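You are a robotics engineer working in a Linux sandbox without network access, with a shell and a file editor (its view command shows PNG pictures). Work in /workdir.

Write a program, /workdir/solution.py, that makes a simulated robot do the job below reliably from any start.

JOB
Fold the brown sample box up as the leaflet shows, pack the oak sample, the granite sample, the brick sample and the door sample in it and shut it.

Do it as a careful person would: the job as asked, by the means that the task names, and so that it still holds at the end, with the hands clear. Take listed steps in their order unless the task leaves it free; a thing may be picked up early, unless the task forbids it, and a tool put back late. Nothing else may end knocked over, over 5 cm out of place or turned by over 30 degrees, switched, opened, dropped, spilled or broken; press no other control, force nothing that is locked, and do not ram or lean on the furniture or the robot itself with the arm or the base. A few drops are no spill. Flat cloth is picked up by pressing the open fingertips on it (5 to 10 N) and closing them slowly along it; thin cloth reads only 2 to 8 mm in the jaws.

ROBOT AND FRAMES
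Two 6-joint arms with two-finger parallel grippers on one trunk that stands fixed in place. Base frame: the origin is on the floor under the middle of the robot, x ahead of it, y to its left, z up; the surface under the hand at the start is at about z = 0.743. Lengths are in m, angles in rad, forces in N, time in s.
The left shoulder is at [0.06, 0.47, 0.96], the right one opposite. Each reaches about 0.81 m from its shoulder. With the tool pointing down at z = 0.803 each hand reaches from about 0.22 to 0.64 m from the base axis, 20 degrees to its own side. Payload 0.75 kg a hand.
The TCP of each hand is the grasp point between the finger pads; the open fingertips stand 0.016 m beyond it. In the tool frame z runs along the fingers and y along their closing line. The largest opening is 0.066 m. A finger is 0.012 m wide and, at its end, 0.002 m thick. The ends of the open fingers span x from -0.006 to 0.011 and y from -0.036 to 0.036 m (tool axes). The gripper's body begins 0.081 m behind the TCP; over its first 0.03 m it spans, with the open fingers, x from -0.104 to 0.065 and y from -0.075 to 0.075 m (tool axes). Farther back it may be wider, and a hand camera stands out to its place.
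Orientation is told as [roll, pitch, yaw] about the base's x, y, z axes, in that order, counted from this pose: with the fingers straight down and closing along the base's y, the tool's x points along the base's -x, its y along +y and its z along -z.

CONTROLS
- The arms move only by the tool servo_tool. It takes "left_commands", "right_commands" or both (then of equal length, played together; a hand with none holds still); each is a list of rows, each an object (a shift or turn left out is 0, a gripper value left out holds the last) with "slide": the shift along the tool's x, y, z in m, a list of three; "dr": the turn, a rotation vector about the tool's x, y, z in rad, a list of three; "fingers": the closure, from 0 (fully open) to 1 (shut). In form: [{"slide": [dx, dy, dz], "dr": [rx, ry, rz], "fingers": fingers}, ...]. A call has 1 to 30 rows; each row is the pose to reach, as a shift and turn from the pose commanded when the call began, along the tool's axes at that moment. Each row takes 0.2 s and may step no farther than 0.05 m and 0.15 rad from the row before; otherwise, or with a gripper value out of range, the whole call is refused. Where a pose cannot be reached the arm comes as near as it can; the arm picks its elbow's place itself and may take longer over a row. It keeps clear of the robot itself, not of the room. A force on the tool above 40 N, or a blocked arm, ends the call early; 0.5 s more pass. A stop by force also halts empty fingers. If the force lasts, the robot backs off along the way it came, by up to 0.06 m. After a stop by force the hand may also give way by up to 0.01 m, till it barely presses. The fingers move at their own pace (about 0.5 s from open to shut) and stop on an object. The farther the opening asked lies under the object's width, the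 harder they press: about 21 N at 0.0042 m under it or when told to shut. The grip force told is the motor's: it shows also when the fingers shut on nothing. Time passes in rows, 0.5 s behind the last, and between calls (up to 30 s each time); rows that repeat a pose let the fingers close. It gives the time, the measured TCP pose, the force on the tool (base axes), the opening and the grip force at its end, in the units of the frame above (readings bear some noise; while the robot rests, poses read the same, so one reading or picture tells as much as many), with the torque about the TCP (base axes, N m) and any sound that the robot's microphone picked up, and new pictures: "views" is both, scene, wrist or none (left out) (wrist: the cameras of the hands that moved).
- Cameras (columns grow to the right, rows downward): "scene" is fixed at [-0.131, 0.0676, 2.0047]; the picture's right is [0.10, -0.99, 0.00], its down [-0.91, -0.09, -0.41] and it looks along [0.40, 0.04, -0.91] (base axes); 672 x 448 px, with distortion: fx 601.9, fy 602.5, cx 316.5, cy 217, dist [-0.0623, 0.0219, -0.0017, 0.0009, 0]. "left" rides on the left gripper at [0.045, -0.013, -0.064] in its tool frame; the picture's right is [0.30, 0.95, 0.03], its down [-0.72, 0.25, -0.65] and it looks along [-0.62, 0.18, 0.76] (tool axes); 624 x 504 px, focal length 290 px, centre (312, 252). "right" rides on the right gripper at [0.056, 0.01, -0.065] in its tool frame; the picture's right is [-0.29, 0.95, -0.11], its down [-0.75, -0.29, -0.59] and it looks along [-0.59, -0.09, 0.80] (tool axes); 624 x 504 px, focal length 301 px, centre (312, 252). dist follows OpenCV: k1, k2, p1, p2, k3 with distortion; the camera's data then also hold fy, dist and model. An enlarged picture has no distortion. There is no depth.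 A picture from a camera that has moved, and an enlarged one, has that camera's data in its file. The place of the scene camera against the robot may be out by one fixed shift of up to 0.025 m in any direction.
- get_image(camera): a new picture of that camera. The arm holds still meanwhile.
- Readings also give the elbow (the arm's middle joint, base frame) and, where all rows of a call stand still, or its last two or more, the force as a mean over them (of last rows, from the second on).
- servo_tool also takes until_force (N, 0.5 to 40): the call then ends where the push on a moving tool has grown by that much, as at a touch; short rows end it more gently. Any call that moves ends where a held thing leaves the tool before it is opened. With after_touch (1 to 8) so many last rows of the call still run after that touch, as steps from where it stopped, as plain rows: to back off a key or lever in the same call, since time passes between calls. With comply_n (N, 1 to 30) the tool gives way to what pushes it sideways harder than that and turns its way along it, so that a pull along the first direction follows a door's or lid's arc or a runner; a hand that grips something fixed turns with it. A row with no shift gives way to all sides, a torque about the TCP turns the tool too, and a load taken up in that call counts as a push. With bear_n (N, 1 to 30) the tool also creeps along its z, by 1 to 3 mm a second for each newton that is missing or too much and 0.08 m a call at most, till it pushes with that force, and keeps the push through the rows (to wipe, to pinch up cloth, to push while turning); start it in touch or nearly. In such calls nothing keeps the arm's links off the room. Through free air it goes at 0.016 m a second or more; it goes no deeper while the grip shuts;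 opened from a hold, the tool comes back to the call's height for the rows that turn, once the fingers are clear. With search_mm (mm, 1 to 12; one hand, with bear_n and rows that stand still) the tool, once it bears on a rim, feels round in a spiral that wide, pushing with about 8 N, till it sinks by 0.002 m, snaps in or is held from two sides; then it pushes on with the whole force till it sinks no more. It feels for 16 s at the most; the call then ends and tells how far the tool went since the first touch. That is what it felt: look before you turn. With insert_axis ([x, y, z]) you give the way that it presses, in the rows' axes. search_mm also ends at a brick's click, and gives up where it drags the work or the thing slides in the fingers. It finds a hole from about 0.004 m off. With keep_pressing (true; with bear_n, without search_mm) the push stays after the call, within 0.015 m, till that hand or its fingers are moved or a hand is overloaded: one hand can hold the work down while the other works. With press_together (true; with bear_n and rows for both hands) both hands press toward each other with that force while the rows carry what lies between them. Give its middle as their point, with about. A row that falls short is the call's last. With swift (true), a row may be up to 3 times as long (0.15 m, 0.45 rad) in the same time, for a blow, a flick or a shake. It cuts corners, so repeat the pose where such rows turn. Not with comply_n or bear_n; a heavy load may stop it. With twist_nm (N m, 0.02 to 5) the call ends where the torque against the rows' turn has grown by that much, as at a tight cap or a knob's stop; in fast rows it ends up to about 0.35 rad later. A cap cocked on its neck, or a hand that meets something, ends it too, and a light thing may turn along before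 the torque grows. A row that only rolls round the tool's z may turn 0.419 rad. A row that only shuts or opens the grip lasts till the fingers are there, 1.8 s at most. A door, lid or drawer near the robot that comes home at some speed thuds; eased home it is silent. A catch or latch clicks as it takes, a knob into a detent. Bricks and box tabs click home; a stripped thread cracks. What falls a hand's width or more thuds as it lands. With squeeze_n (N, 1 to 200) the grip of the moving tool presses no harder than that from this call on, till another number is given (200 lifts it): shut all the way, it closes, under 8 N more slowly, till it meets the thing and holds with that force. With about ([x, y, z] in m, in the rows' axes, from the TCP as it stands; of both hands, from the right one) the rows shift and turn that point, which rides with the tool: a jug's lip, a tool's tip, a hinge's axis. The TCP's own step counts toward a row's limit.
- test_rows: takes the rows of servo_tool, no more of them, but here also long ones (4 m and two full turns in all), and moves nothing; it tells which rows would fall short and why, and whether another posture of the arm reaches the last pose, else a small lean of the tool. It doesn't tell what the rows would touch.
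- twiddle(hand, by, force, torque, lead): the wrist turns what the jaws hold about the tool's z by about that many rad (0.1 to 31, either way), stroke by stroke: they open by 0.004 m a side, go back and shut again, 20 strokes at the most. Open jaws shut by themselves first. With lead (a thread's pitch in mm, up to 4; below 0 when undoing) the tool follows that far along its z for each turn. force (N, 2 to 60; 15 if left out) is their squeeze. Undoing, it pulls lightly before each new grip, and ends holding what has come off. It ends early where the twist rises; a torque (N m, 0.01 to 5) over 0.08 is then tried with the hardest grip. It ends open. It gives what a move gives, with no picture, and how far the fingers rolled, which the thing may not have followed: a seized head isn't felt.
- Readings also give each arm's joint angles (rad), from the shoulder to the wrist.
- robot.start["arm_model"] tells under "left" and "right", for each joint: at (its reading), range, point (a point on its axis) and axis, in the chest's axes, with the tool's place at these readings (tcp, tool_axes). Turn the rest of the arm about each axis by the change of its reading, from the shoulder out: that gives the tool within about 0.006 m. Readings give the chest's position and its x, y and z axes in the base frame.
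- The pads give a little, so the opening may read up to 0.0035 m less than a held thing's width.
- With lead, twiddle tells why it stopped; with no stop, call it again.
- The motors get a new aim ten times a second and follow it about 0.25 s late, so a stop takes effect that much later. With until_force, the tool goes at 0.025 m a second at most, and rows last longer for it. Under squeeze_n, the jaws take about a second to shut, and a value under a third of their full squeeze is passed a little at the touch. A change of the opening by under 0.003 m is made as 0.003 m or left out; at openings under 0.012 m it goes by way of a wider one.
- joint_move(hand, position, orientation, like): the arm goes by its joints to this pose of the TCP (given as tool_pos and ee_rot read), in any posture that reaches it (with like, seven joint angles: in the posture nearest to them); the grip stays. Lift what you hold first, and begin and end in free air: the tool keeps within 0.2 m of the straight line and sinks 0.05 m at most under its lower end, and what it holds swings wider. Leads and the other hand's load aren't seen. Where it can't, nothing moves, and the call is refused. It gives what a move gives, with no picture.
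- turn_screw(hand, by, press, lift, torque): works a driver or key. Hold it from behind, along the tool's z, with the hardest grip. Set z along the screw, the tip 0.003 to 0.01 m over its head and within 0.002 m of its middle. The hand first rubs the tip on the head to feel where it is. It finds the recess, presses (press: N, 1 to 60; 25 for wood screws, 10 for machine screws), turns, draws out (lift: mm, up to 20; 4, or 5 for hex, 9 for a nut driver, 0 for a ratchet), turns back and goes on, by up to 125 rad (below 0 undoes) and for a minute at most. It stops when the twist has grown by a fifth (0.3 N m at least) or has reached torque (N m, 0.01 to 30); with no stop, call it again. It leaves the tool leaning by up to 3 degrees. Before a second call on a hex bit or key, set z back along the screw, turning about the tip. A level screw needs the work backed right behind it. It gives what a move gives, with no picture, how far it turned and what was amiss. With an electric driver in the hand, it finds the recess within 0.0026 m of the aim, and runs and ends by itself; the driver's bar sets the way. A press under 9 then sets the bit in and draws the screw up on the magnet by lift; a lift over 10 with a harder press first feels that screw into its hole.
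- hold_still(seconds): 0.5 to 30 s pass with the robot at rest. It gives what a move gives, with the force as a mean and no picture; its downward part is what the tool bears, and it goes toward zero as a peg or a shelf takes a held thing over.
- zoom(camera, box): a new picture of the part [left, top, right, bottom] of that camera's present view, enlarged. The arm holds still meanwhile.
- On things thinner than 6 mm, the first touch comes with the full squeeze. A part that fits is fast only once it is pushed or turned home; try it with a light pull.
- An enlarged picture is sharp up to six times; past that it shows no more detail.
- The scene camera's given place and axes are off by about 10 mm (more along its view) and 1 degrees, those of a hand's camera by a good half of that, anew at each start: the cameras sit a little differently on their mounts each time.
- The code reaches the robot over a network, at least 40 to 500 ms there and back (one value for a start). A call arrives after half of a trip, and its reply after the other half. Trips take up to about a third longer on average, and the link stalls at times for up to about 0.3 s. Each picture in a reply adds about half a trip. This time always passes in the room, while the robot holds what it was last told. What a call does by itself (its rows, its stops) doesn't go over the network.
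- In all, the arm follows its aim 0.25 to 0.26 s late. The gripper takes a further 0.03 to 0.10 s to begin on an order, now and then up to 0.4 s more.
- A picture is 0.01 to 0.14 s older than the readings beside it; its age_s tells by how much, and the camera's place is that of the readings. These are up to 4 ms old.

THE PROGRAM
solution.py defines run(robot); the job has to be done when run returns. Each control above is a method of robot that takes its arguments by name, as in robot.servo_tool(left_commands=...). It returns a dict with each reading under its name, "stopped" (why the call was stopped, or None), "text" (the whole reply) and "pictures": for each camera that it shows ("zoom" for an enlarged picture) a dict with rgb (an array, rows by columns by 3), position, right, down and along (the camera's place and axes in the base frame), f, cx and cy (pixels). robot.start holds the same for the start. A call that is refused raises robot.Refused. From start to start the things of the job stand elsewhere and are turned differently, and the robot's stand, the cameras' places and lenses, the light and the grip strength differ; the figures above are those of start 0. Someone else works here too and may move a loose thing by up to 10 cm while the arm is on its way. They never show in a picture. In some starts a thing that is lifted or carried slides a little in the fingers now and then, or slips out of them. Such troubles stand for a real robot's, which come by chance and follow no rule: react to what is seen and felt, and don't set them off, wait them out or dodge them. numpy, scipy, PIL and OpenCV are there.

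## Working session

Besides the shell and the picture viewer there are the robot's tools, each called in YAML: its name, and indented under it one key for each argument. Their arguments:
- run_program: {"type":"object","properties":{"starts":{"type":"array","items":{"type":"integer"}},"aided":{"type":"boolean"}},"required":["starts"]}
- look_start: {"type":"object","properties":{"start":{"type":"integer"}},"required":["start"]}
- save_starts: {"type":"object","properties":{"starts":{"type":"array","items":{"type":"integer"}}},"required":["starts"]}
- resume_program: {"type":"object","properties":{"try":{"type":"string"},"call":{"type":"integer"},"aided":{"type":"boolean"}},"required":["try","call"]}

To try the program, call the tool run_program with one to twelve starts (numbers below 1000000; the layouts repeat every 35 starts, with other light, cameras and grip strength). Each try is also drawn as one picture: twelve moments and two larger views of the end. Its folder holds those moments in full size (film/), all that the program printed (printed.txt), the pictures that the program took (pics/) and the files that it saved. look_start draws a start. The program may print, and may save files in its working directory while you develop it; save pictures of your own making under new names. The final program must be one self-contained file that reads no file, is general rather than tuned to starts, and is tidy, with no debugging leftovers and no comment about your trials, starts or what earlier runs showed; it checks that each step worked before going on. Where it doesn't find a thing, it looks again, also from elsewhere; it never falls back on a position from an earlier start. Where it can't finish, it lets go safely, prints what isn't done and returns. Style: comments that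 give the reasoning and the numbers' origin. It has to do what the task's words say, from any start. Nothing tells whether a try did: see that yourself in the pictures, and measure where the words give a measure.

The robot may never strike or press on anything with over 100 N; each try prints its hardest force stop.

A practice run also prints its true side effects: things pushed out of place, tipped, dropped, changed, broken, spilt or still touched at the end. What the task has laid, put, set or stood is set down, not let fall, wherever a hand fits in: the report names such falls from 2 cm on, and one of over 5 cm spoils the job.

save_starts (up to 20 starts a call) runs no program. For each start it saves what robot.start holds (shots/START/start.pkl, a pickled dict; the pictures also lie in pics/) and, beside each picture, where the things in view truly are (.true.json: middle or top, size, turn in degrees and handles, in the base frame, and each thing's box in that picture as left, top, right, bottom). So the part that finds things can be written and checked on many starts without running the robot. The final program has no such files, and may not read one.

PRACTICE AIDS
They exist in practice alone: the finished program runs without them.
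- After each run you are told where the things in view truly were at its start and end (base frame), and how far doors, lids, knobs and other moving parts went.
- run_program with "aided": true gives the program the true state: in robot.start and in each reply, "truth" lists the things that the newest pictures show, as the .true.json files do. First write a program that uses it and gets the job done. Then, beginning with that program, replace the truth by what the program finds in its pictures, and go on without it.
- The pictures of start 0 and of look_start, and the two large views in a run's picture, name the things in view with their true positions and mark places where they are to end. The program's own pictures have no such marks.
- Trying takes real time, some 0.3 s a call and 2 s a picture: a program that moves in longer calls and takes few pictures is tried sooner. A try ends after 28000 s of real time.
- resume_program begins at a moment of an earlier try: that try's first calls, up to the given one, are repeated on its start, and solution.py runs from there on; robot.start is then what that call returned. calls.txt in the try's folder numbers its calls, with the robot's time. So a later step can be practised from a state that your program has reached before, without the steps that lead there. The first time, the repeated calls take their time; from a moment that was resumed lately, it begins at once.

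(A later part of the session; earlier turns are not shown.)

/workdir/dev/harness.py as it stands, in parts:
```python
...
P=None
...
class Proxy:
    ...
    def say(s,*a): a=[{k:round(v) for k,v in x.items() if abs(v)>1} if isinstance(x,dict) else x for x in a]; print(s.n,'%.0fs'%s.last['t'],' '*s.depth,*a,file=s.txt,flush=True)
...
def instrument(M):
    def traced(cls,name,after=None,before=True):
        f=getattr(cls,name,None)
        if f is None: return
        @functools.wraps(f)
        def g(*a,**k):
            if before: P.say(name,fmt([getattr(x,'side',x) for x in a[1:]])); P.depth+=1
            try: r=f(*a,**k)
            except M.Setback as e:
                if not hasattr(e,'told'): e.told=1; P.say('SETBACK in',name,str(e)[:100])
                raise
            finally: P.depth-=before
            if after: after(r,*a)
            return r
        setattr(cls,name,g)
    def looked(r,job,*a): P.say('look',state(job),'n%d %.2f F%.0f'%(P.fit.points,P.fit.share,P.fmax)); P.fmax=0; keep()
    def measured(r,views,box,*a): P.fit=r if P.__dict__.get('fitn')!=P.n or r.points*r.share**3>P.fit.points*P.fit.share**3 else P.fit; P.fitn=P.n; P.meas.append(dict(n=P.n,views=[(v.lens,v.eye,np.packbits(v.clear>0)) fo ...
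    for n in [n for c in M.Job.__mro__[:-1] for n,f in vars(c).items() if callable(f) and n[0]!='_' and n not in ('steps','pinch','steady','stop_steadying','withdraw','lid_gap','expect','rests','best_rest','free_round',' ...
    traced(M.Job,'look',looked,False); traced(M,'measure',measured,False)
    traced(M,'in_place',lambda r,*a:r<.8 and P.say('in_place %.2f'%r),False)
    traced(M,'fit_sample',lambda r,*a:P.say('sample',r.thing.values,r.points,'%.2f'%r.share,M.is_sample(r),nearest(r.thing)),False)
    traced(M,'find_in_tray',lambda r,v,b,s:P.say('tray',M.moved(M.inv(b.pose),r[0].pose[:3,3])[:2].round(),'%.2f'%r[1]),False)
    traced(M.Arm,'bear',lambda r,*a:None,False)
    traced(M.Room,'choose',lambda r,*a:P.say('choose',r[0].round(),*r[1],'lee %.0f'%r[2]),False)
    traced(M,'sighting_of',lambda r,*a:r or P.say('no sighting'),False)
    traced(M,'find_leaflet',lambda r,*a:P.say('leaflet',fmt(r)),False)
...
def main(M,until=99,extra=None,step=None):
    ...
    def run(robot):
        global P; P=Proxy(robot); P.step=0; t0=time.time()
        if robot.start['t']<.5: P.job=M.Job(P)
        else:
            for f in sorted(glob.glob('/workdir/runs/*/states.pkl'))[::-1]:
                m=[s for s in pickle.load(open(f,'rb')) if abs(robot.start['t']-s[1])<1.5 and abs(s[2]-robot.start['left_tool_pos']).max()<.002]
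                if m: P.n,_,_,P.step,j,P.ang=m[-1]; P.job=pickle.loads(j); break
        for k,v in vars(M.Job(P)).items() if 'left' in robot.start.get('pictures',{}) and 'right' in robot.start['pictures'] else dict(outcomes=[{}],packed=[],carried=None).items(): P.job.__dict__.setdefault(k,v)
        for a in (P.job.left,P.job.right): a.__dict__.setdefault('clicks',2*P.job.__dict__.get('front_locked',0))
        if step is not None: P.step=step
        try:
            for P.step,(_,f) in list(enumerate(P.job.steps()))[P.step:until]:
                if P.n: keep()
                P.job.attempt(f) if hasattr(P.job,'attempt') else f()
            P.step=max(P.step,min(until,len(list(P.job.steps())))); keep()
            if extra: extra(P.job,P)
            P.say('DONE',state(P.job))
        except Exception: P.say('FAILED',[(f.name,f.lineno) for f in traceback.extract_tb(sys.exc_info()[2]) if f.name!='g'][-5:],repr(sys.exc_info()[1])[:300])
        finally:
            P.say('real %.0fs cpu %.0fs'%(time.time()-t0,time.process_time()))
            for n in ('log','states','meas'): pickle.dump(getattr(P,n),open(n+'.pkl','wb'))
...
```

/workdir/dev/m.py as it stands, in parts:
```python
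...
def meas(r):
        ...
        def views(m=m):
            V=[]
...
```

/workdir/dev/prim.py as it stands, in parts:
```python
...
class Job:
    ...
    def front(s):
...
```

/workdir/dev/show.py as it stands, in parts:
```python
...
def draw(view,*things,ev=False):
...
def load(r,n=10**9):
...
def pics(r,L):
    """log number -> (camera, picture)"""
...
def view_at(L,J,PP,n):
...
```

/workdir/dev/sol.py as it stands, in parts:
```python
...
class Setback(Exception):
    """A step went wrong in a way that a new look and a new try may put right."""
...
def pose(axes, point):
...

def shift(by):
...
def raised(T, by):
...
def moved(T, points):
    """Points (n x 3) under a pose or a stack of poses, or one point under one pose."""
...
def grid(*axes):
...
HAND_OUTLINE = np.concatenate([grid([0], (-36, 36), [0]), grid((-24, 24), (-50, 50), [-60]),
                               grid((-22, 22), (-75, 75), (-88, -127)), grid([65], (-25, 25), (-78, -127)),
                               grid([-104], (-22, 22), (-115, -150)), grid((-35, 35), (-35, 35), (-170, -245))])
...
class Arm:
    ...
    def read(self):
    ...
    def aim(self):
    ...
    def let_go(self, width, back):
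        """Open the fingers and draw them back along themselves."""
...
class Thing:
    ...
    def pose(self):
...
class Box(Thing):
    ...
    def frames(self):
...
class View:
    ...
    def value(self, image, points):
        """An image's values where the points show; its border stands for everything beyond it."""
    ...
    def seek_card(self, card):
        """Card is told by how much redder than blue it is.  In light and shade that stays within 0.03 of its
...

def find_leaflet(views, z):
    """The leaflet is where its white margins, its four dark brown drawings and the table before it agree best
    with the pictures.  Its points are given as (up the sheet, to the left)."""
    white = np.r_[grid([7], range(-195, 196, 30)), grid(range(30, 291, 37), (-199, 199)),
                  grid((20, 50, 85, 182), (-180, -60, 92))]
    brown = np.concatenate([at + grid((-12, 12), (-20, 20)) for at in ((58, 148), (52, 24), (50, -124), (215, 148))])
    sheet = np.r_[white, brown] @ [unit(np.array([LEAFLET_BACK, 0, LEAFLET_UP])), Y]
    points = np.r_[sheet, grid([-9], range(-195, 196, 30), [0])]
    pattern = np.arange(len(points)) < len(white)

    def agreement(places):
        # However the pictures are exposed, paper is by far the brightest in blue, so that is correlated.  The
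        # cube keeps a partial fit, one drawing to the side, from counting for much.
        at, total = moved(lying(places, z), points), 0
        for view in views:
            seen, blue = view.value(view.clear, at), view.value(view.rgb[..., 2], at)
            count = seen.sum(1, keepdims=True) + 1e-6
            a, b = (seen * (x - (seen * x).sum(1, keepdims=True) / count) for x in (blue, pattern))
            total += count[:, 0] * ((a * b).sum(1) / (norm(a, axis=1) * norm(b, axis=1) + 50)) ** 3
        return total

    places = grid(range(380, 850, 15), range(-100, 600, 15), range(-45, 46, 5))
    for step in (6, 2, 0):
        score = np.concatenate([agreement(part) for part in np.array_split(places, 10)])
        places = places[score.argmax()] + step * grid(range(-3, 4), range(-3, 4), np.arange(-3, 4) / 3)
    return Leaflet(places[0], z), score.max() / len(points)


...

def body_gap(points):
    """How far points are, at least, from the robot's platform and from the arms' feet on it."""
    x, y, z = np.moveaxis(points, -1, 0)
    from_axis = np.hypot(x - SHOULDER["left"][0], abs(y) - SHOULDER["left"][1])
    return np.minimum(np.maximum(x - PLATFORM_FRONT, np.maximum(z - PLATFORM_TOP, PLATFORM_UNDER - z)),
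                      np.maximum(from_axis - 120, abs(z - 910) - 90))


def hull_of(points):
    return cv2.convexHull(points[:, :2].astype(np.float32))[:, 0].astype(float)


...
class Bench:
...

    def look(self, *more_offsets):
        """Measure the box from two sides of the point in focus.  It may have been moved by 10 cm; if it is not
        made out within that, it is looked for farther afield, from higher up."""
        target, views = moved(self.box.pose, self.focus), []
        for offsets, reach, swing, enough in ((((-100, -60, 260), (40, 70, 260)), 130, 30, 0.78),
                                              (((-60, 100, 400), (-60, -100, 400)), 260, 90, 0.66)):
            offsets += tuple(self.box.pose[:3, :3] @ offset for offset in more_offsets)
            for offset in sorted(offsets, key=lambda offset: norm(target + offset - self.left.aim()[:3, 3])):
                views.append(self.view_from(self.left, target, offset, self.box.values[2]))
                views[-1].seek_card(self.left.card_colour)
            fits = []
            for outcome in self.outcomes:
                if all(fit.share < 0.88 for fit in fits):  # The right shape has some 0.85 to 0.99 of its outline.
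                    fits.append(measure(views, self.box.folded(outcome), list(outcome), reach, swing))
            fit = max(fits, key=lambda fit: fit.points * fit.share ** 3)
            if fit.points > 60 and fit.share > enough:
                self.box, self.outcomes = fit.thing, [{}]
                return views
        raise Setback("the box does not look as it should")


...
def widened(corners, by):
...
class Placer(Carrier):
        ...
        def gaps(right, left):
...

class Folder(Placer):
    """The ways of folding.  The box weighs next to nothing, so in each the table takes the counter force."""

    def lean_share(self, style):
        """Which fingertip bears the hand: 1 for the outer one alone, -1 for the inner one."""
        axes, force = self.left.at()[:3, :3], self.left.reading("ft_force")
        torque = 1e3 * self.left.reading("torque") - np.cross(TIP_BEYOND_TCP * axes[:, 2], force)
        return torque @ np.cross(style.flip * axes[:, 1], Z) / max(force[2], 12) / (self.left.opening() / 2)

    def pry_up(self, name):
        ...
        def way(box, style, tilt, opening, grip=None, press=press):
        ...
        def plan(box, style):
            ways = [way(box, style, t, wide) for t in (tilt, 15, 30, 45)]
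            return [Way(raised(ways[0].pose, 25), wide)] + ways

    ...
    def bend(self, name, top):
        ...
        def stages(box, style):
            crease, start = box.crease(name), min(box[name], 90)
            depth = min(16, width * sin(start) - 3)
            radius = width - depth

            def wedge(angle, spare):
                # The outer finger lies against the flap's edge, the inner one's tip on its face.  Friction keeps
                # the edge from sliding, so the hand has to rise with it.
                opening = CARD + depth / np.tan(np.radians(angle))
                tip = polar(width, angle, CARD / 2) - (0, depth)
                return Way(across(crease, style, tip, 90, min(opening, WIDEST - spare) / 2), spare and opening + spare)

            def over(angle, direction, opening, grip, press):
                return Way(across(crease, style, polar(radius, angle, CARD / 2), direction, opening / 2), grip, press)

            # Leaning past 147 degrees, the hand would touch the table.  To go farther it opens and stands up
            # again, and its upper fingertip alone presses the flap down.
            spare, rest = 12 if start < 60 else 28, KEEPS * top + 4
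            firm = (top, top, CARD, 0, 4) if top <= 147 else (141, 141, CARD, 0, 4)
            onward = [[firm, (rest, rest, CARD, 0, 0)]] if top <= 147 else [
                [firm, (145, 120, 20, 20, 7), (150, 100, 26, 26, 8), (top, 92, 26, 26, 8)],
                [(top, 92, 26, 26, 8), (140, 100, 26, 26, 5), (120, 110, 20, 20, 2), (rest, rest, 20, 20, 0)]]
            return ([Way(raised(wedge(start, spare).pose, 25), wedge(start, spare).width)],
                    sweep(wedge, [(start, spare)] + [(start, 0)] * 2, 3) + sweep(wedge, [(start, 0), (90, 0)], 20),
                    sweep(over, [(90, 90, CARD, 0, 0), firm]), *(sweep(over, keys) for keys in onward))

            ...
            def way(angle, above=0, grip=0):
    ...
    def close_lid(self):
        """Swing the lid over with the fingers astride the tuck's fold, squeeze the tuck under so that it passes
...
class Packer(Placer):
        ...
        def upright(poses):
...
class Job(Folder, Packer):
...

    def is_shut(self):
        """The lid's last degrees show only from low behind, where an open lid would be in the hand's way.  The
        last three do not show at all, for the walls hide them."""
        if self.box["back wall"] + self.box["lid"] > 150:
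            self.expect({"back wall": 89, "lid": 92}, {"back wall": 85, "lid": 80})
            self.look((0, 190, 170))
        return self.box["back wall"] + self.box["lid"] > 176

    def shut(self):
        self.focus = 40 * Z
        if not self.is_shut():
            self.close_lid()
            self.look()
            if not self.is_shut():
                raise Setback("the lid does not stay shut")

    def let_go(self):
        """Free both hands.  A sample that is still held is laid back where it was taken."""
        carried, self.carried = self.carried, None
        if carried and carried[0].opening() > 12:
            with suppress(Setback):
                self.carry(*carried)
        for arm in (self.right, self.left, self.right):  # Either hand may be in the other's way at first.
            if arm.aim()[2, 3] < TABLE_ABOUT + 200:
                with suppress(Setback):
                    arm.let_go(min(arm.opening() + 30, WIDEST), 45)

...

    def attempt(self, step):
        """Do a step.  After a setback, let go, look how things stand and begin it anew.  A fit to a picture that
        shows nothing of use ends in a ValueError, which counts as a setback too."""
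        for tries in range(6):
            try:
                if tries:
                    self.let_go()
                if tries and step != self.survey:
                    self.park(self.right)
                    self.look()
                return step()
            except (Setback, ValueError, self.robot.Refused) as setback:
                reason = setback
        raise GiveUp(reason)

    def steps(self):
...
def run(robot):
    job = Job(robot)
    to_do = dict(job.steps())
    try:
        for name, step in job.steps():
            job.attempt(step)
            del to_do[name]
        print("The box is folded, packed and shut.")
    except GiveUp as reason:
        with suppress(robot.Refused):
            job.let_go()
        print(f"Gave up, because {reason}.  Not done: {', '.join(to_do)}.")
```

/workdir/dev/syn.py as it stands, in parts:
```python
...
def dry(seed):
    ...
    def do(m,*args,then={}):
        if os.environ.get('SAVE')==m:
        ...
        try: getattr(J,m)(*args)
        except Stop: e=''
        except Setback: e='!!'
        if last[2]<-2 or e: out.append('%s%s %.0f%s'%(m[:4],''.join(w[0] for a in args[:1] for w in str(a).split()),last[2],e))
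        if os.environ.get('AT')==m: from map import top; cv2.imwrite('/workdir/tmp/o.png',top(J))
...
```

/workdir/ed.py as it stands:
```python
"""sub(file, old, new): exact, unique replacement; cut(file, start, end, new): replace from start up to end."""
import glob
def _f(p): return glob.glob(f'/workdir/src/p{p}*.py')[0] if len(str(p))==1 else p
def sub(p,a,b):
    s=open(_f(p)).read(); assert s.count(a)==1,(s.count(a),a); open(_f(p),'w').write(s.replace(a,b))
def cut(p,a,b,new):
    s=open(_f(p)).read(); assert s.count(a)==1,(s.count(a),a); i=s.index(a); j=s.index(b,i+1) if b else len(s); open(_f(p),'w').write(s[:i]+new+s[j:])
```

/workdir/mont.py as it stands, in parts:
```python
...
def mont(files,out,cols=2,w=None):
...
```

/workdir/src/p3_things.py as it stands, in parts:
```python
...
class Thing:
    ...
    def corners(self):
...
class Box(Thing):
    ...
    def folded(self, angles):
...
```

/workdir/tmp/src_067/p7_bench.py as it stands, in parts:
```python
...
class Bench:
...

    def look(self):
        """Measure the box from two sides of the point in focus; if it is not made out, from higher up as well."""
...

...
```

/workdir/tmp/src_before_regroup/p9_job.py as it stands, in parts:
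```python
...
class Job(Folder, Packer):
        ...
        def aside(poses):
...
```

View /workdir/tmp/o.png

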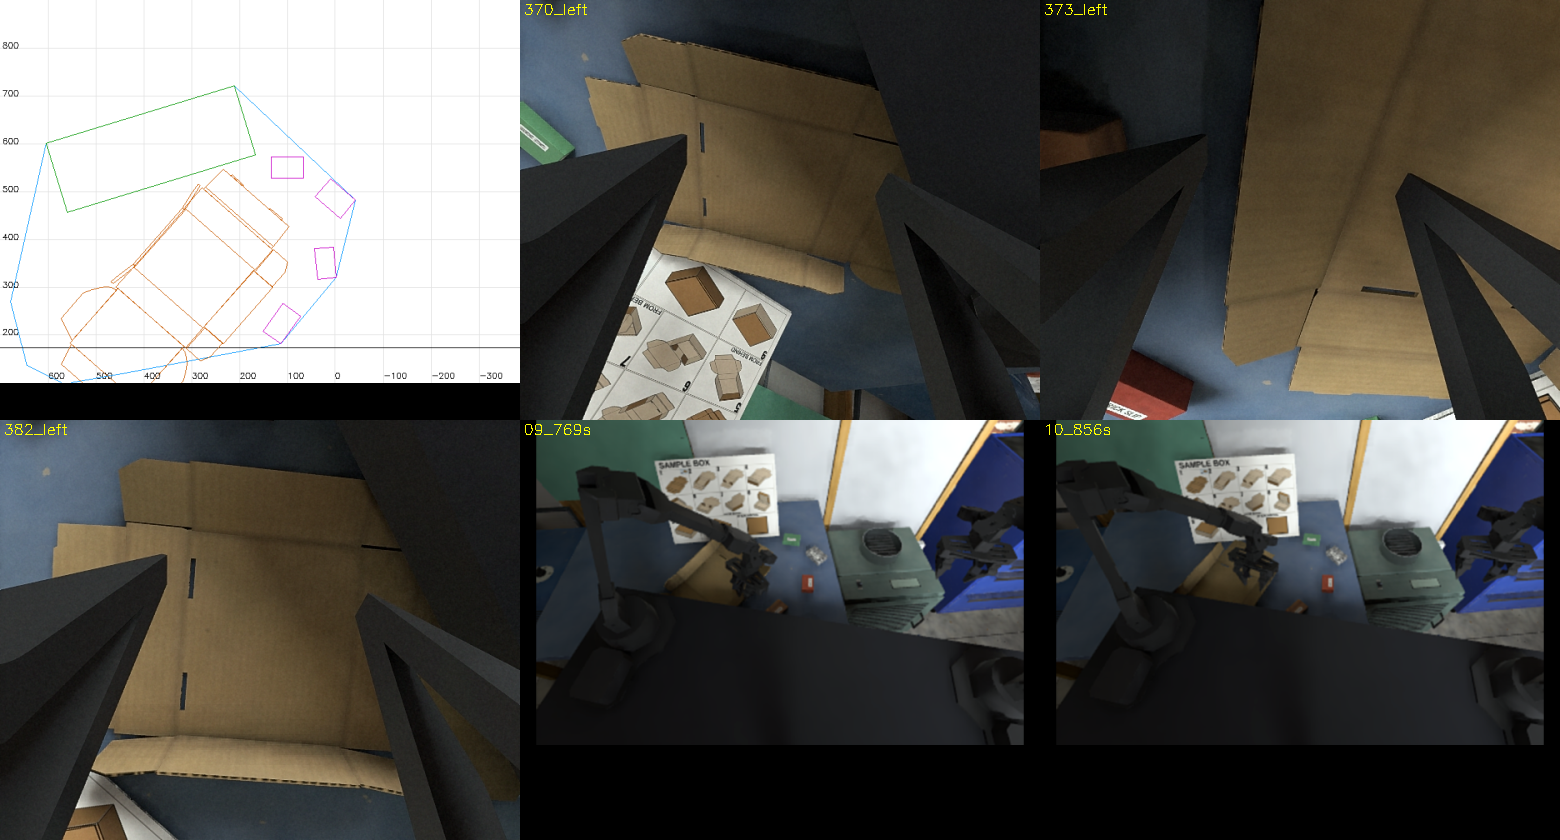

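```bash
cd /workdir; cat > tmp/e.py <<'E'
from ed import *
cut(6,"def body_gap(points):","def hull_of",'''def body_gap(points):
    """How far points are, at least, from the robot's platform and from the arms' feet on it.  What stands too
    high under the platform jams there, so height counts fourfold."""
    x, y, z = np.moveaxis(points, -1, 0)
    from_axis = np.hypot(x - SHOULDER["left"][0], abs(y) - SHOULDER["left"][1])
    return np.minimum(np.maximum(x - PLATFORM_FRONT, np.maximum(z - PLATFORM_TOP, 4 * (PLATFORM_UNDER - z))),
                      np.maximum(from_axis - 120, abs(z - 910) - 90))


''')
sub('a','''class Folder(''','''def swept(box, name):
    """The box's corners while one of its flaps comes upright."""
    return np.concatenate([box.folded({name: angle}).corners() for angle in (55, 70, 90)])


class Folder(''')
sub('a',"return [Way(raised(ways[0].pose, 25), wide)] + ways","return [Way(raised(ways[0].pose, 25), wide, box=swept(box, name))] + ways")
sub('a',"[Way(raised(wedge(start, spare).pose, 25), wedge(start, spare).width)],","[Way(raised(wedge(start, spare).pose, 25), wedge(start, spare).width, box=swept(box, name))],")
E
PYTHONPATH=. python3 tmp/e.py; sed -n 1,58p src/p3_things.py | grep -v "^$" | sed -n 8,50p | cut -c1-150; awk '$1>=715 && $1<=790 || $1>=975' runs/079_start47/log.txt | sed -E 's/ +/ /g; s/ [0-9]+s / /' | cut -c1-110 | grep -v "let_go\|STOP"
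```

```text
    the lid and x toward the side that is farther from the robot.  A crease's frame has x across the panel and z
    out of its inner face; a panel is made of convex pieces, each given by the corners of both its faces."""
    panels = {}
    def add(name, parent, at, outward, width, *pieces):
        solids = [np.array([(x, y, z) for x, y in piece for z in (0, CARD)], float) for piece in pieces]
        panels[name] = Panel(parent, lying([*at, heading(outward)], CARD / 2), width, solids)
    def mirrored(half, m=-1):
        return [(m * x, y) for x, y in half]
    def whole(*half):
        return list(half) + mirrored(half)
    tab = [(36, -196), (38, -199), (69, -199), (71, -196)]
    # The box lies on its bottom or on its back wall and lid, so both hinge on the crease between them.
    add("bottom", None, (0, 81.5), -Y, 163, whole((96.5, -81.5), (96.5, 81.5)))
    add("front wall", "bottom", (0, -81.5), -Y, 55, whole((96.5, -81.5), (98.3, -87), (98.3, -136.5)))
    add("wall top", "front wall", (0, -136.5), -Y, 7, whole((94, -136.5), (94, -143.5)))
    add("inner wall", "wall top", (0, -143.5), -Y, 52.5, whole((94, -143.5), (91, -196)), tab, mirrored(tab))
    add("back wall", None, (0, 81.5), Y, 55.1, whole((96.5, 81.5), (97, 136.6)))
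    add("lid", "back wall", (0, 136.6), Y, 152, whole((92, 136.6), (92, 288.5)))
    add("tuck", "lid", (0, 288.5), Y, 45.9, whole((87.5, 288.5), (76, 334.4)))
    for side, m in (("far", 1), ("near", -1)):
        add(f"{side} side", "bottom", (m * 96.5, 0), m * X, 55.5,
            mirrored([(96.5, -78.3), (152, -78.3), (152, 78.3), (96.5, 78.3)], m))
        add(f"{side} front ear", f"{side} side", (m * 125, -78.3), -Y, 59.9,
            mirrored([(100, -78.3), (100, -138.2), (140, -138.2), (150, -118.2), (150, -78.3)], m))
        add(f"{side} back ear", f"{side} side", (m * 125, 78.3), Y, 58.5,
            mirrored([(100, 78.3), (100, 136.8), (140, 136.8), (150, 116.8), (150, 78.3)], m))
        add(f"{side} wing", "lid", (m * 91.5, 228), m * X, 47.9,
            mirrored([(91.5, 142), (102, 143.6), (111.4, 149.9), (120.4, 160), (130.1, 174.5), (139.4, 192.8),
                      (139.4, 262.8), (91.5, 281.2)], m))
    return panels
PANELS = die_cut()
CREASES = list(PANELS)
# The leaflet on its stand, measured in the scene pictures: half its width, and how far its top edge lies behind
# and above its foot.
LEAFLET_HALF, LEAFLET_BACK, LEAFLET_UP = 205.0, 150.0, 255.0
class Thing:
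    """Something on the table.  Its values are x, y and yaw, then whatever else its shape depends on."""
    def __init__(self, values, z):
        self.values, self.z = np.array(values, float), z
734 SETBACK in bear stopped in row 1 (left hand): the force on the tool passed its limit at 40 N (the readings
741 look 472 144 10.3 (d-3,-7,0 t34) lf=8/9 rlw=89/92 n286 0.89 F34
741 fold_flap tuck 58 65 115
741 pry_up tuck
741 choose [472. 144. 10.] 0 1 lee 6
763 SETBACK in bear stopped in row 1 (left hand): the force on the tool passed its limit at 40 N (the readings
770 look 474 137 10.3 (d-2,-9,0 t35) lf=18/17 n283 0.88 F33
770 fold_flap tuck 58 65 115
770 bend tuck 108.3
770 choose [455. 140. 16.] 0 1 lee 20
770 slide_to [455. 140. 16.]
781 look 454 143 15.9 (d-1,-8,1 t33) rlw=91/92 n326 0.99 F7
781 choose [454. 143. 16.] 0 1 lee 22
978 look 396 281 15.3 (d-6,1,0 t0) n308 0.88 F6
978 choose [396. 281. 15.] 0 1 lee 17
1014 look 397 281 15.3 (d-6,-1,0 t0) bw=84/88 l=84/94 lf=78/85 lbe=89/90 n422 0.82 F16
1014 is_shut 
1026 look 397 284 15.3 (d-6,2,0 t0) fw=90/90 bw=88/88 rs=90/90 lfe=85/90 lbe=85/90 n1259 0.82 F7
1026 SETBACK in shut the lid does not stay shut
1030 look 398 282 15.3 (d-5,-0,0 t0) fw=92/90 bw=85/88 l=92/94 lfe=88/90 lbe=82/90 llw=84/92 n387 0.91 F6
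1030 shut 
1030 is_shut 
1042 look 397 284 15.3 (d-6,2,0 t0) bw=87/88 l=82/94 ls=90/90 lbe=85/90 n1315 0.79 F7
1042 close_lid 
1042 choose [397. 284. 15.] 0 1 lee 18
1076 look 399 282 14.9 (d-5,-1,1 t0) bw=84/88 l=92/94 lf=73/85 lbe=81/90 n423 0.92 F15
1076 is_shut 
1088 look 398 285 14.9 (d-6,2,1 t0) fw=90/90 bw=88/88 l=79/94 lfe=85/90 lbe=85/90 n1181 0.73 F6
1088 SETBACK in shut the lid does not stay shut
1092 look 397 289 14.9 (d-7,6,1 t0) fw=86/90 bw=91/88 l=85/94 lbe=89/90 n431 0.92 F5
1092 shut 
1092 is_shut 
1098 look 398 284 15.0 (d-6,1,1 t0) fw=91/90 bw=87/88 l=88/94 lf=71/85 n640 0.81 F6
1098 close_lid 
1098 choose [398. 284. 15.] 0 1 lee 17
1137 look 400 284 14.5 (d-5,-1,0 t0) fw=93/90 bw=84/88 l=91/94 lf=86/85 lfe=89/90 n422 0.90 F17
1137 is_shut 
1149 look 399 288 14.5 (d-6,3,0 t0) fw=90/90 bw=88/88 ls=88/90 lfe=86/90 lbe=85/90 n1155 0.84 F7
1150 DONE 399 288 14.5 (d-6,3,0 t0)
1150 real 3099s cpu 253s
```

```bash
cd /workdir; cat dev/m.py; cat > dev/d.py <<'E'
from show import *
r='079_start47'; L,J=load(r,1026); PP=pics(r,L); ns=[n for n in sorted(PP) if 1014<n<=1020]; ims=[]
for n in ns:
    v=view_at(L,J,PP,n); v.seek_card(J.left.card_colour); ims.append(draw(v,J.box,J.box.folded({'back wall':88,'lid':94})))
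for n in ns:
    v=view_at(L,J,PP,n); v.seek_card(J.left.card_colour); ims.append(draw(v,ev=True))
mont(ims,'/workdir/tmp/o.png',3,520)
E
./py dev/d.py
```

```text
"""m.py RUN n [n...]: redo a measurement offline and draw it"""
from show import *
def meas(r):
    L,J=load(r); PP=pics(r,L); out=[]
    for m in pickle.load(open(rundir(r)+'/meas.pkl','rb')):
        def views(m=m):
            V=[]
            for lens,eye,clear in m['views']:
                v=View(dict(lens,rgb=cv2.imread(PP[lens['id'][0]][2])[...,::-1]),eye); v.clear=np.unpackbits(clear)[:504*624].reshape(504,624).astype(np.float32); v.seek_card(J.left.card_colour); V.append(v)
            return V
        m['V']=views; m['true']=Box(np.r_[m['out'][:3],[m['ang'].get(harness.SHORT[n],0) for n in CREASES]],m['box'][1]); out.append(m)
    return out
if __name__=='__main__':
    ims=[]
    for a in sys.argv[1:]:
        r,n=a.split(':'); m=[m for m in meas(r) if m['n']==int(n)][0]; V=m['V']()
        f=measure(V,Box(*m["box"]),*(m["args"]+(130,30))[:3]); print(f.thing.values,f.points,f.share,'\n',m['true'].values)
        for v in V[:2]: ims+=[draw(v,f.thing)]
        ims+=[draw(V[1],f.thing,ev=True)]
    cv2.imwrite('/workdir/tmp/m.png',np.vstack([np.hstack(ims[k:k+3]) for k in range(0,len(ims),3)]))
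```

View /workdir/tmp/o.png

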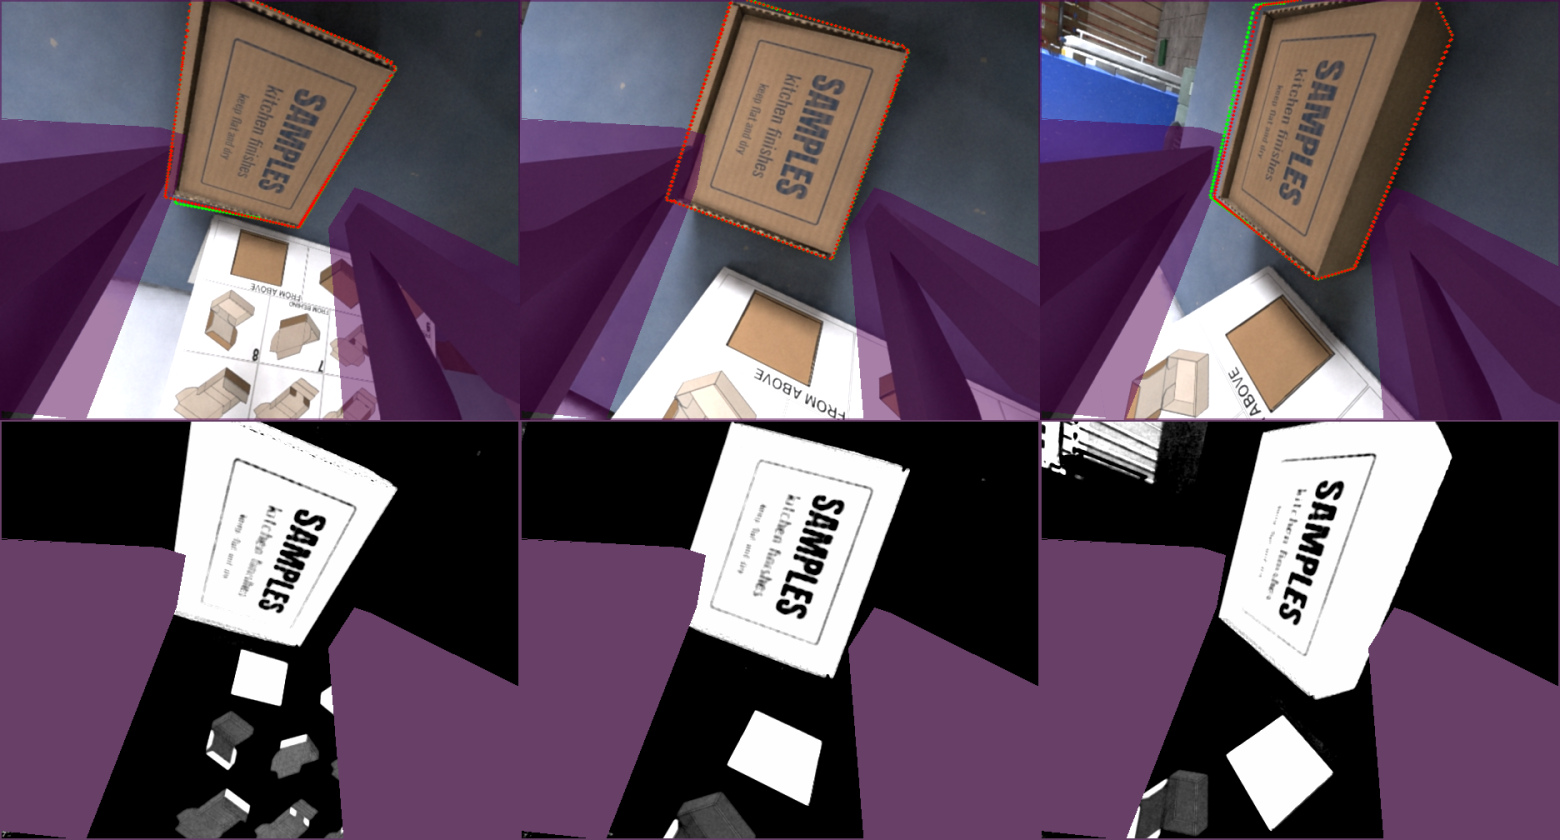

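```bash
cd /workdir; cat > tmp/e.py <<'E'
from ed import *
sub(5,"def find_leaflet(",'''def lid_rise(views, box):
    """By how many degrees a nearly shut lid rises toward the front.  That hardly shows in the outline, so it is
    the angle at which the print on the lid agrees best between two views, a shift of up to 8 mm aside."""
    def print_in(view, points):
        shade = np.log(view.value(view.rgb[..., 0], points))
        clear = cv2.erode(view.value(view.clear, points), np.ones((9, 9)))
        return clear * np.clip(cv2.GaussianBlur(shade, (0, 0), 1) - cv2.GaussianBlur(shade, (0, 0), 3), -0.1, 0.1)

    def agreement(rise):
        points = moved(box.pose @ box.folded({"back wall": 89, "lid": 91 - rise}).frames()["lid"], on_lid)
        first, second = (print_in(view, points) for view in views[-2:])
        return cv2.matchTemplate(first, second[8:-8, 8:-8], cv2.TM_CCORR_NORMED).max()

    on_lid = grid(range(-85, 85), range(142, 282), [0]).reshape(170, 140, 3)
    return max(range(-8, 36), key=agreement)


def find_leaflet(''')
E
PYTHONPATH=. python3 tmp/e.py; cat > dev/d.py <<'E'
from m import *
import inspect
exec(inspect.getsource(lid_rise).replace("return max(range(-8, 36), key=agreement)","A=np.array([agreement(a) for a in range(-8,36)]); k=A.argmax(); return k-8,A[k],A[abs(np.arange(44)-k)>4].max()"))
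for d in sorted(glob.glob('/workdir/runs/07[3-9]_*')):
    r=d.split('/')[-1]; seen=set()
    try: M=meas(r)
    except Exception: continue
    for m in M:
        s=m['true']['back wall']+m['true']['lid']
        if s>140 and m['n'] not in seen and len(seen)<2:
            seen.add(m['n']); V=m['V'](); V=sorted(V[:3],key=lambda v:-v.eye[2,3])[:2]
            print(r[1:3]+':'+r[9:],'%.0f: %d %.2f %.2f'%(180-s,*lid_rise(V,Box(m['out'],m['box'][1]))),end=' | ')
E
./py dev/d.py
```

```text
73:11 -2: -4 0.92 0.74 | 74:14 -2: -2 0.97 0.55 | 74:14 -2: -2 0.97 0.56 | 74:7 12: 12 0.92 0.51 | 74:7 0: 1 0.94 0.61 | 75:0 -2: -2 0.95 0.67 | 75:1 -2: -3 0.96 0.68 | 75:10 12: 13 0.93 0.61 | 75:15 15: 15 0.96 0.59 | 75:16 -2: -2 0.98 0.68 | 76:3 -2: -2 0.98 0.63 | 76:4 -2: -1 0.95 0.72 | 76:6 -2: -3 0.96 0.63 | 76:8 -2: -3 0.96 0.68 | 77:10 -2: -2 0.92 0.65 | 77:10 -2: -2 0.92 0.65 | 77:11 -2: -3 0.96 0.64 | 77:12 -2: -3 0.95 0.69 | 77:13 -2: -3 0.95 0.73 | 77:14 -2: -2 0.96 0.63 | 77:15 5: 4 0.95 0.69 | 77:15 5: 5 0.96 0.63 | 77:17 -2: -2 0.93 0.58 | 77:18 -2: -2 0.96 0.65 | 77:19 -2: -3 0.97 0.70 | 77:5 -2: -2 0.96 0.63 | 77:5 -2: -3 0.96 0.66 | 77:9 -2: -2 0.96 0.64 | 78:35 -2: -3 0.94 0.73 | 78:36 -2: -2 0.94 0.59 | 78:37 -2: -1 0.94 0.72 | 78:38 -2: -2 0.96 0.62 | 78:41 -2: -3 0.95 0.64 | 78:43 -2: -2 0.95 0.65 | 78:50 -2: -3 0.92 0.63 | 78:51 -2: -2 0.97 0.71 | 79:39 -2: -3 0.95 0.74 | 79:39 -2: -1 0.97 0.68 | 79:42 -2: -3 0.98 0.70 | 79:42 -2: -3 0.97 0.68 | 79:44 -2: -2 0.94 0.70 | 79:44 -2: -2 0.95 0.68 | 79:45 -2: -2 0.94 0.69 | 79:45 -2: -3 0.94 0.70 | 79:46 -2: -2 0.93 0.63 | 79:46 -2: -3 0.95 0.64 | 79:47 -2: -3 0.95 0.69 | 79:47 -2: -3 0.95 0.67 | 79:49 -2: -1 0.95 0.70 | 79:49 -2: -2 0.95 0.63 | 79:52 -2: -2 0.97 0.59 | 79:52 -2: -2 0.97 0.62 | 79:53 -2: -3 0.93 0.61 |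 79:53 -2: -3 0.94 0.60 | 
```

```bash
cd /workdir; cat > tmp/e.py <<'E'
from ed import *
cut('c',"    def is_shut(self):","    def let_go(self):",'''    def is_shut(self):
        """A lid that is home dips 2 degrees below the walls."""
        views = self.look()
        if self.box["back wall"] + self.box["lid"] > 150:
            self.box = self.box.folded({"back wall": 89, "lid": 91 - lid_rise(views, self.box)})
        return self.box["back wall"] + self.box["lid"] >= 180

    def shut(self):
        self.focus = 40 * Z
        if not self.is_shut():
            self.close_lid()
            if not self.is_shut():
                raise Setback("the lid does not stay shut")

''')
sub(7,"def look(self, *more_offsets):","def look(self):")
sub(7,"            offsets += tuple(self.box.pose[:3, :3] @ offset for offset in more_offsets)\n","")
sub('dev/harness.py',"    traced(M,'sighting_of'","    traced(M,'lid_rise',lambda r,*a:P.say('lid_gap',r),False)\n    traced(M,'sighting_of'")
sub('dev/syn.py',"if last[2]<-2 or e:","if last[2]<0 or e:")
E
PYTHONPATH=. python3 tmp/e.py; export OMP_NUM_THREADS=1 OPENBLAS_NUM_THREADS=1; time timeout 570 ./py dev/syn.py 5,12,18,0,16,17,2,10,6,101,114,112 2>&1 | tail -12; awk 'length>120{print FILENAME":"FNR": "$0}' src/p*.py
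```

```text
5 [277. 369.  14.] T; tip_ -1
12 [368. 391.  14.] tip_ -0
101 [309. 237.   8.] pry_ns -5; bendns -5; tip_ -7
src/p7_bench.py:9:                     ((0, -120), (-30, -110, 200), -110), ((60, -60), (-130, 0, 210), -170), ((0, 180), (0, 20, 230), -150)]
src/p8_samples.py:122:         way = np.linspace(arm.aim()[:3, 3], T[:3, 3], 12)[:, None] * (1, 1, 0) + grid((-45, 45), (-45, 45), [self.box.z])
src/p8_samples.py:172:         for arm, swing, lean, flip, aside, hooked in product((self.left, self.right), range(0, 360, 30), (0, 20, 35, 45),
src/p9_placing.py:85:         leeway = np.minimum.reduce([leeway, gaps(rests, poses), gaps(raised(rests, 15) @ shift(-60 * Z), poses[[0, -1]])])
src/p9_placing.py:126:             points = np.concatenate([self.box.corners(), box.corners()] + [moved(way.pose, HAND_OUTLINE) for way in ways]
real	9m30.014s
user	0m0.029s
sys	0m0.000s
```

```bash
cd /workdir; cat > tmp/e.py <<'E'
from ed import *
sub(7,"((60, -60), (-130, 0, 210), -170), ((0, 180)","((60, -60), (-130, 0, 210), -170),\n                    ((0, 180)")
sub(8,'''        way = np.linspace(arm.aim()[:3, 3], T[:3, 3], 12)[:, None] * (1, 1, 0) + grid((-45, 45), (-45, 45), [self.box.z])
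''','''        way = widened(np.linspace(arm.aim()[:3, 3], T[:3, 3], 12) * (1, 1, 0) + self.box.z * Z, 45)
''')
sub(8,'''in product((self.left, self.right), range(0, 360, 30), (0, 20, 35, 45),
                                                             (1, -1), range(-60, 61, 30), {not penned, False}):''','''in product(
                (self.left, self.right), range(0, 360, 30), (0, 20, 35, 45), (1, -1), range(-60, 61, 30),
                {not penned, False}):''')
sub(9,'''        leeway = np.minimum.reduce([leeway, gaps(rests, poses), gaps(raised(rests, 15) @ shift(-60 * Z), poses[[0, -1]])])
''','''        coming = raised(rests, 15) @ shift(-60 * Z)
        leeway = np.minimum.reduce([leeway, gaps(rests, poses), gaps(coming, poses[[0, -1]])])
''')
sub(9,'''            points = np.concatenate([self.box.corners(), box.corners()] + [moved(way.pose, HAND_OUTLINE) for way in ways]
''','''            points = np.concatenate([self.box.corners(), box.corners()]
                                    + [moved(way.pose, HAND_OUTLINE) for way in ways]
''')
sub('c',"    def attempt(self, step):","    def attempt(self, name, step):")
sub('c',"                reason = setback\n","                reason = setback\n                print(f\"Setback while trying to {name}: {reason}.\")\n")
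sub('c',"job.attempt(step)","job.attempt(name, step)")
sub('dev/harness.py',"P.job.attempt(f) if hasattr(P.job,'attempt') else f()","P.job.attempt(_,f)")
E
PYTHONPATH=. python3 tmp/e.py; python3 build.py; awk 'length>120' dev/sol.py; sed -n '26,200p' src/p1_geometry.py; sed -n '1,9p;49,200p' src/p4_vision.py; head -3 src/p5_finding.py | cut -c1-50; python3 - <<'E'
import ast,re
s=open('/workdir/dev/sol.py').read(); t=ast.parse(s)
names={n.name for n in ast.walk(t) if isinstance(n,(ast.FunctionDef,ast.ClassDef))}|{n.id for n in ast.walk(t) if isinstance(n,ast.Name) and isinstance(n.ctx,ast.Store)}|{a.asname or a.name for n in ast.walk(t) if isinstance(n,(ast.Import,ast.ImportFrom)) for a in n.names}
print('unused',[n for n in names if len(re.findall(r'\b'+n+r'\b',s))<2])
import builtins
args={a.arg for a in ast.walk(t) if isinstance(a,ast.arg)}|{h.name for h in ast.walk(t) if isinstance(h,ast.ExceptHandler)}
print('undefined',{n.id for n in ast.walk(t) if isinstance(n,ast.Name)}-names-args-set(dir(builtins)))
E
```

```text
class Setback(Exception):
    """A step went wrong in a way that a new look and a new try may put right."""


class GiveUp(Exception):
    """The job cannot go on."""


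# --------------------------------------------------------------------------------------------------------- geometry

X, Y, Z = np.eye(3)


def sin(degrees):
    return np.sin(np.radians(degrees))


def cos(degrees):
    return np.cos(np.radians(degrees))


def heading(v):
    return np.degrees(np.arctan2(v[1], v[0]))


def unit(v):
    return v / np.maximum(norm(v, axis=-1, keepdims=True), 1e-12)


def polar(radius, angle, aside=0.0):
    """The 2D point at this radius and angle, set aside toward the smaller angles."""
    return np.array([radius * cos(angle) + aside * sin(angle), radius * sin(angle) - aside * cos(angle)])


def pose(axes, point):
    T = np.eye(4)
    T[:3, :3], T[:3, 3] = axes, point
    return T


def shift(by):
    return pose(np.eye(3), by)


def raised(T, by):
    return shift(by * Z) @ T


def rotation(vector):
    return cv2.Rodrigues(np.array(vector, float))[0]


def turn(axis, angle, through=(0, 0, 0)):
    R = rotation(axis * np.radians(angle))
    return pose(R, through - R @ through)


def nudge(v):
    """The pose of a shift v[:3] and a rotation vector v[3:] (rad)."""
    return pose(rotation(v[3:6]), v[:3])


def lying(places, z):
    """Poses on a level surface from rows of (x, y, yaw)."""
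    x, y, yaw = np.moveaxis(np.asarray(places, float), -1, 0)
    T = np.zeros(x.shape + (4, 4)) + np.eye(4)
    T[..., 0, 0], T[..., 0, 1], T[..., 1, 0], T[..., 1, 1] = cos(yaw), -sin(yaw), sin(yaw), cos(yaw)
    T[..., 0, 3], T[..., 1, 3], T[..., 2, 3] = x, y, z
    return T


def moved(T, points):
    """Points (n x 3) under a pose or a stack of poses, or one point under one pose."""
    points = np.asarray(points, float)
    if points.ndim == 1:
        return T[:3, :3] @ points + T[:3, 3]
    return points @ np.swapaxes(T[..., :3, :3], -1, -2) + T[..., None, :3, 3]


def grid(*axes):
    return np.stack(np.meshgrid(*axes, indexing="ij"), -1).reshape(-1, len(axes)).astype(float)


def hand_pose(point, along=-Z, closing=Y):
    along = unit(np.asarray(along, float))
    closing = unit(np.asarray(closing) - along * np.dot(closing, along))
    return pose(np.column_stack([np.cross(closing, along), closing, along]), point)


def straight(A, B, step, swing):
    """Poses from just after A to B, at most step (mm) and swing (degrees) apart."""
    D = inv(A) @ B
    v = np.r_[D[:3, 3], Rotation.from_matrix(D[:3, :3]).as_rotvec()]
    n = int(max(norm(v[:3]) / step, np.degrees(norm(v[3:])) / swing)) + 1
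    return [A @ nudge(v * k / n) for k in range(1, n + 1)]
# ----------------------------------------------------------------------------------------------------------- vision

# One open finger in the hand's frame, with some margin, as it shows in the hand cameras.
FINGER = np.array([(x, y, z) for half, thick, z in ((10, 5, 3), (29, 22, -60))
                   for x in (3 - half, 3 + half) for y in (-2.5, thick)], float)
# The robot's platform, from the pictures and from where the robot refuses to go: front edge, top and underside.
PLATFORM_FRONT, PLATFORM_TOP, PLATFORM_UNDER = 173.0, 837.0, 785.0



    def hide_platform(self):
        rays = self.rays()
        reach = (PLATFORM_TOP - self.eye[2, 3]) / np.minimum(rays[..., 2], -1e-3)
        self.clear[self.eye[0, 3] + reach * rays[..., 0] < PLATFORM_FRONT] = 0

    def warmth(self):
        return (self.rgb[..., 0] - self.rgb[..., 2]) / self.rgb.sum(-1)

    def colours_round(self, box):
        """The colours of the card and of the table: the warmest and the coldest that are common near the box."""
        around = moved(box.pose, grid(range(-180, 181, 10), range(-220, 341, 10), [CARD]))
        around = around[self.value(self.clear, around) > 0]
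        if len(around) < 100:
            raise Setback("the box is out of sight")
        colours = self.value(self.rgb, around)[np.argsort(self.value(self.warmth(), around))]
        return [np.median(colours[int(a * len(colours)):int(b * len(colours))], 0)
                for a, b in ((0.8, 0.9), (0.02, 0.1))]

    def seek_card(self, card):
        """Card is told by how much redder than blue it is.  In light and shade that stays within 0.03 of its
        usual value, while floor, paper and table lie 0.12 to 0.3 below it."""
        self.evidence = np.clip((self.warmth() - (card[0] - card[2]) / card.sum() + 0.08) / 0.05, -1, 1) * self.clear

    def seek_samples(self, table, z):
        """Against the table's colour, oak and brick are 0.9 or more redder and the door 0.3 greener, in logarithms
        of the channels' ratios.  The grey granite is told by its speckles, which are under 6 mm wide."""
        def disc(mm):
            size = 2 * int(mm * self.lens["f"] / (self.eye[2, 3] - z) / 2) + 1
            return cv2.getStructuringElement(cv2.MORPH_ELLIPSE, (size, size))

        tint, light = np.log(self.rgb / table), np.log(self.rgb.sum(-1) + 200)  # The 200 tame the grain in shadow.
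        speckle = cv2.morphologyEx(light, cv2.MORPH_CLOSE, disc(6)) - cv2.morphologyEx(light, cv2.MORPH_OPEN, disc(6))
        unlike = np.maximum.reduce([tint @ (1, 0, -1) / 0.6, tint @ (-0.5, 1, -0.5) / 0.18, speckle / 0.11])
        unlike = cv2.morphologyEx(unlike.astype(np.float32) * self.clear, cv2.MORPH_CLOSE, disc(12))
        self.evidence = np.clip(2.5 * (unlike - 1), -1, 1) * self.clear


class Outline:
    """Points on the outline that a thing shows to a camera, each bound to the edge on which it lies."""

    def __init__(self, view, thing, spacing):
        solids, eye = thing.solids(), moved(inv(thing.pose), view.eye[:3, 3])
        corners = np.concatenate(solids)
        # The thing is cast from the camera on the table, which works for corners behind the lens as well.
        cast = eye[:2] + (corners[:, :2] - eye[:2]) * (eye[2] / np.maximum(eye[2] - corners[:, 2:], 5))
        covered, first, found = np.zeros((1600, 1600), np.uint8), 0, []
        for solid in solids:
            hull = first + cv2.convexHull(cast[first:first + len(solid)].astype(np.float32), returnPoints=False)[:, 0]
            cv2.fillConvexPoly(covered, np.round(cast[hull] + 800).astype(np.int32), 1)
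            for a, b in zip(hull, np.roll(hull, -1)):
                n = int(min(norm(corners[b] - corners[a]), norm(cast[b] - cast[a])) / spacing + 0.3)
                found += [(a, b, (k + 0.5) / n) for k in range(n)]
            first += len(solid)
        a, b, share = np.array(found).T
        a, b, share = a.astype(int), b.astype(int), share[:, None]
        outward = unit(cast[b] - cast[a]) @ [[0, -1], [1, 0]]
        free = np.ones(len(a), bool)
        for gap in (1.8, 5):  # The slits between panels are narrower than 5 mm and do not count.
            x, y = np.clip(cast[a] + share * (cast[b] - cast[a]) + gap * outward + 800.5, 0, 1599).astype(int).T
            free &= covered[y, x] == 0
        self.a, self.b, self.share = a[free], b[free], share[free]
        self.outward = np.pad(outward[free], ((0, 0), (0, 1)))

    def points(self, thing):
        corners = np.concatenate(thing.solids())
        return corners[self.a] + self.share * (corners[self.b] - corners[self.a])


def match(views, thing, places, margin):
    """For each place, the length of outline that has the thing inside and none of it outside, at this margin,
    less the length of which that is not so."""
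    total = np.zeros(len(places))
    for view in views:
        outline = Outline(view, thing, 1.5 * margin)
        points, step = outline.points(thing), margin * outline.outward
        for k in range(0, len(places), 2000):
            T = lying(places[k:k + 2000], thing.z)
            inside, outside = (view.value(view.evidence, moved(T, points + d)) for d in (-step, step))
            total[k:k + 2000] += 1.5 * margin * np.minimum(inside, -outside).sum(1)
    return total


def search(views, thing, reach, swing, step, turn_step):
    """The thing at its best place within reach (mm) and swing (degrees) of its present one."""
    def both_ways(most, by):
        return by * np.arange(-round(most / by), round(most / by) + 1)

    places = thing.values[:3] + grid(both_ways(reach, step), both_ways(reach, step), both_ways(swing, turn_step))
    return thing.changed(np.r_[places[match(views, thing, places, step).argmax()], thing.values[3:]])


def edges_near(view, points, outward, reach):
    """Where the evidence falls off within reach (pixels) of each outline point: the pixel, the edge's normal, and
    whether the point is in sight and whether an edge was found."""
    at = view.pixels(points)
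    along = unit(view.pixels(points + 0.1 * np.cross(Z, outward)) - at)
    normal = view.pixels(points + 0.1 * outward) - at
    normal = unit(normal - along * (normal * along).sum(1, keepdims=True))
    steps = np.arange(-reach - 3, reach + 3.1, 0.5)
    line = at[:, None] + steps[:, None] * normal[:, None]
    profile, clear = (ndimage.map_coordinates(image, [line[..., 1], line[..., 0]], order=1)
                      for image in (view.evidence, view.clear))
    fall = np.minimum(profile[:, :-12], -profile[:, 12:])
    crosses = (profile[:, 6:-6] > 0) & (profile[:, 7:-5] <= 0)
    best = (fall * crosses * (1 - 0.5 * (steps[6:-6] / reach) ** 2)).argmax(1)
    each = np.arange(len(best))
    before, after = profile[each, best + 6], profile[each, best + 7]
    offset = steps[best + 6] + 0.5 * np.clip(before / np.maximum(before - after, 1e-6), 0, 1)
    in_sight = clear[:, len(steps) // 2 - 6:len(steps) // 2 + 7].min(1) > 0.5
    return at + offset[:, None] * normal, normal, in_sight, in_sight & ((fall * crosses)[each, best] > 0.25)


Fit = namedtuple("Fit", "thing eyes information points share")


def refine(views, thing, freedom, eye_freedom, reaches=(12, 8, 5, 3)):
    """Fit the thing's values and the cameras' poses to the edges in the pictures.  The freedoms tell how far
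    each may well be off.  The result tells how many outline points, and which share of them, lie on an edge."""
    n, eyes = len(thing.values), [view.eye for view in views]
    sigma = np.maximum(np.r_[freedom, np.tile(np.repeat(eye_freedom, 3), len(views))], 1e-6)
    x = np.zeros(len(sigma))
    for reach in reaches:
        now = thing.changed(thing.values + x[:n])
        varied = [now.changed(now.values + 0.01 * e) for e in np.eye(n)]
        slopes, misses, sighted = [], [], 0
        for k, view in enumerate(views):
            own = slice(n + 6 * k, n + 6 * k + 6)
            view.eye = eyes[k] @ nudge(x[own])
            outline = Outline(view, now, 4)
            points = moved(now.pose, outline.points(now))
            edge, normal, in_sight, found = edges_near(view, points, outline.outward @ now.pose[:3, :3].T, reach)
            at, slope = view.pixels(points), np.zeros((len(points), len(x)))
            for j, other in enumerate(varied):
                slope[:, j] = ((view.pixels(moved(other.pose, outline.points(other))) - at) * normal).sum(1) / 0.01
            for j, e in enumerate(np.eye(6)):
                view.eye = eyes[k] @ nudge(x[own] + 1e-4 * e)
                slope[:, own.start + j] = ((view.pixels(points) - at) * normal).sum(1) / 1e-4
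            view.eye = eyes[k]
            slopes.append(slope[found])
            misses.append(((edge - at) * normal).sum(1)[found])
            sighted += in_sight.sum()
        J, miss, step = np.concatenate(slopes), np.concatenate(misses), np.zeros(len(x))
        for scale in np.geomspace(reach, max(0.8, reach / 6), 6):  # Edges of other things lose their weight.
            weight = 1 / (1 + ((miss - J @ step) / scale) ** 2) ** 2
            information = J.T @ (J * weight[:, None]) + np.diag(sigma ** -2)
            step = np.linalg.solve(information, J.T @ (weight * miss) - x / sigma ** 2)
        x += step
    good = int((abs(miss - J @ step) < 1.5).sum())
    return Fit(thing.changed(thing.values + x[:n]), [eye @ nudge(v) for eye, v in zip(eyes, x[n:].reshape(-1, 6))],
               information, good, good / max(sighted, 1))
def hand_view(arm, picture):
    """The view of a hand camera, with its own fin
    q = posture(arm.side, camera_pose(picture) @ i
unused ['run', '__setitem__', '__getitem__']
undefined set()
```

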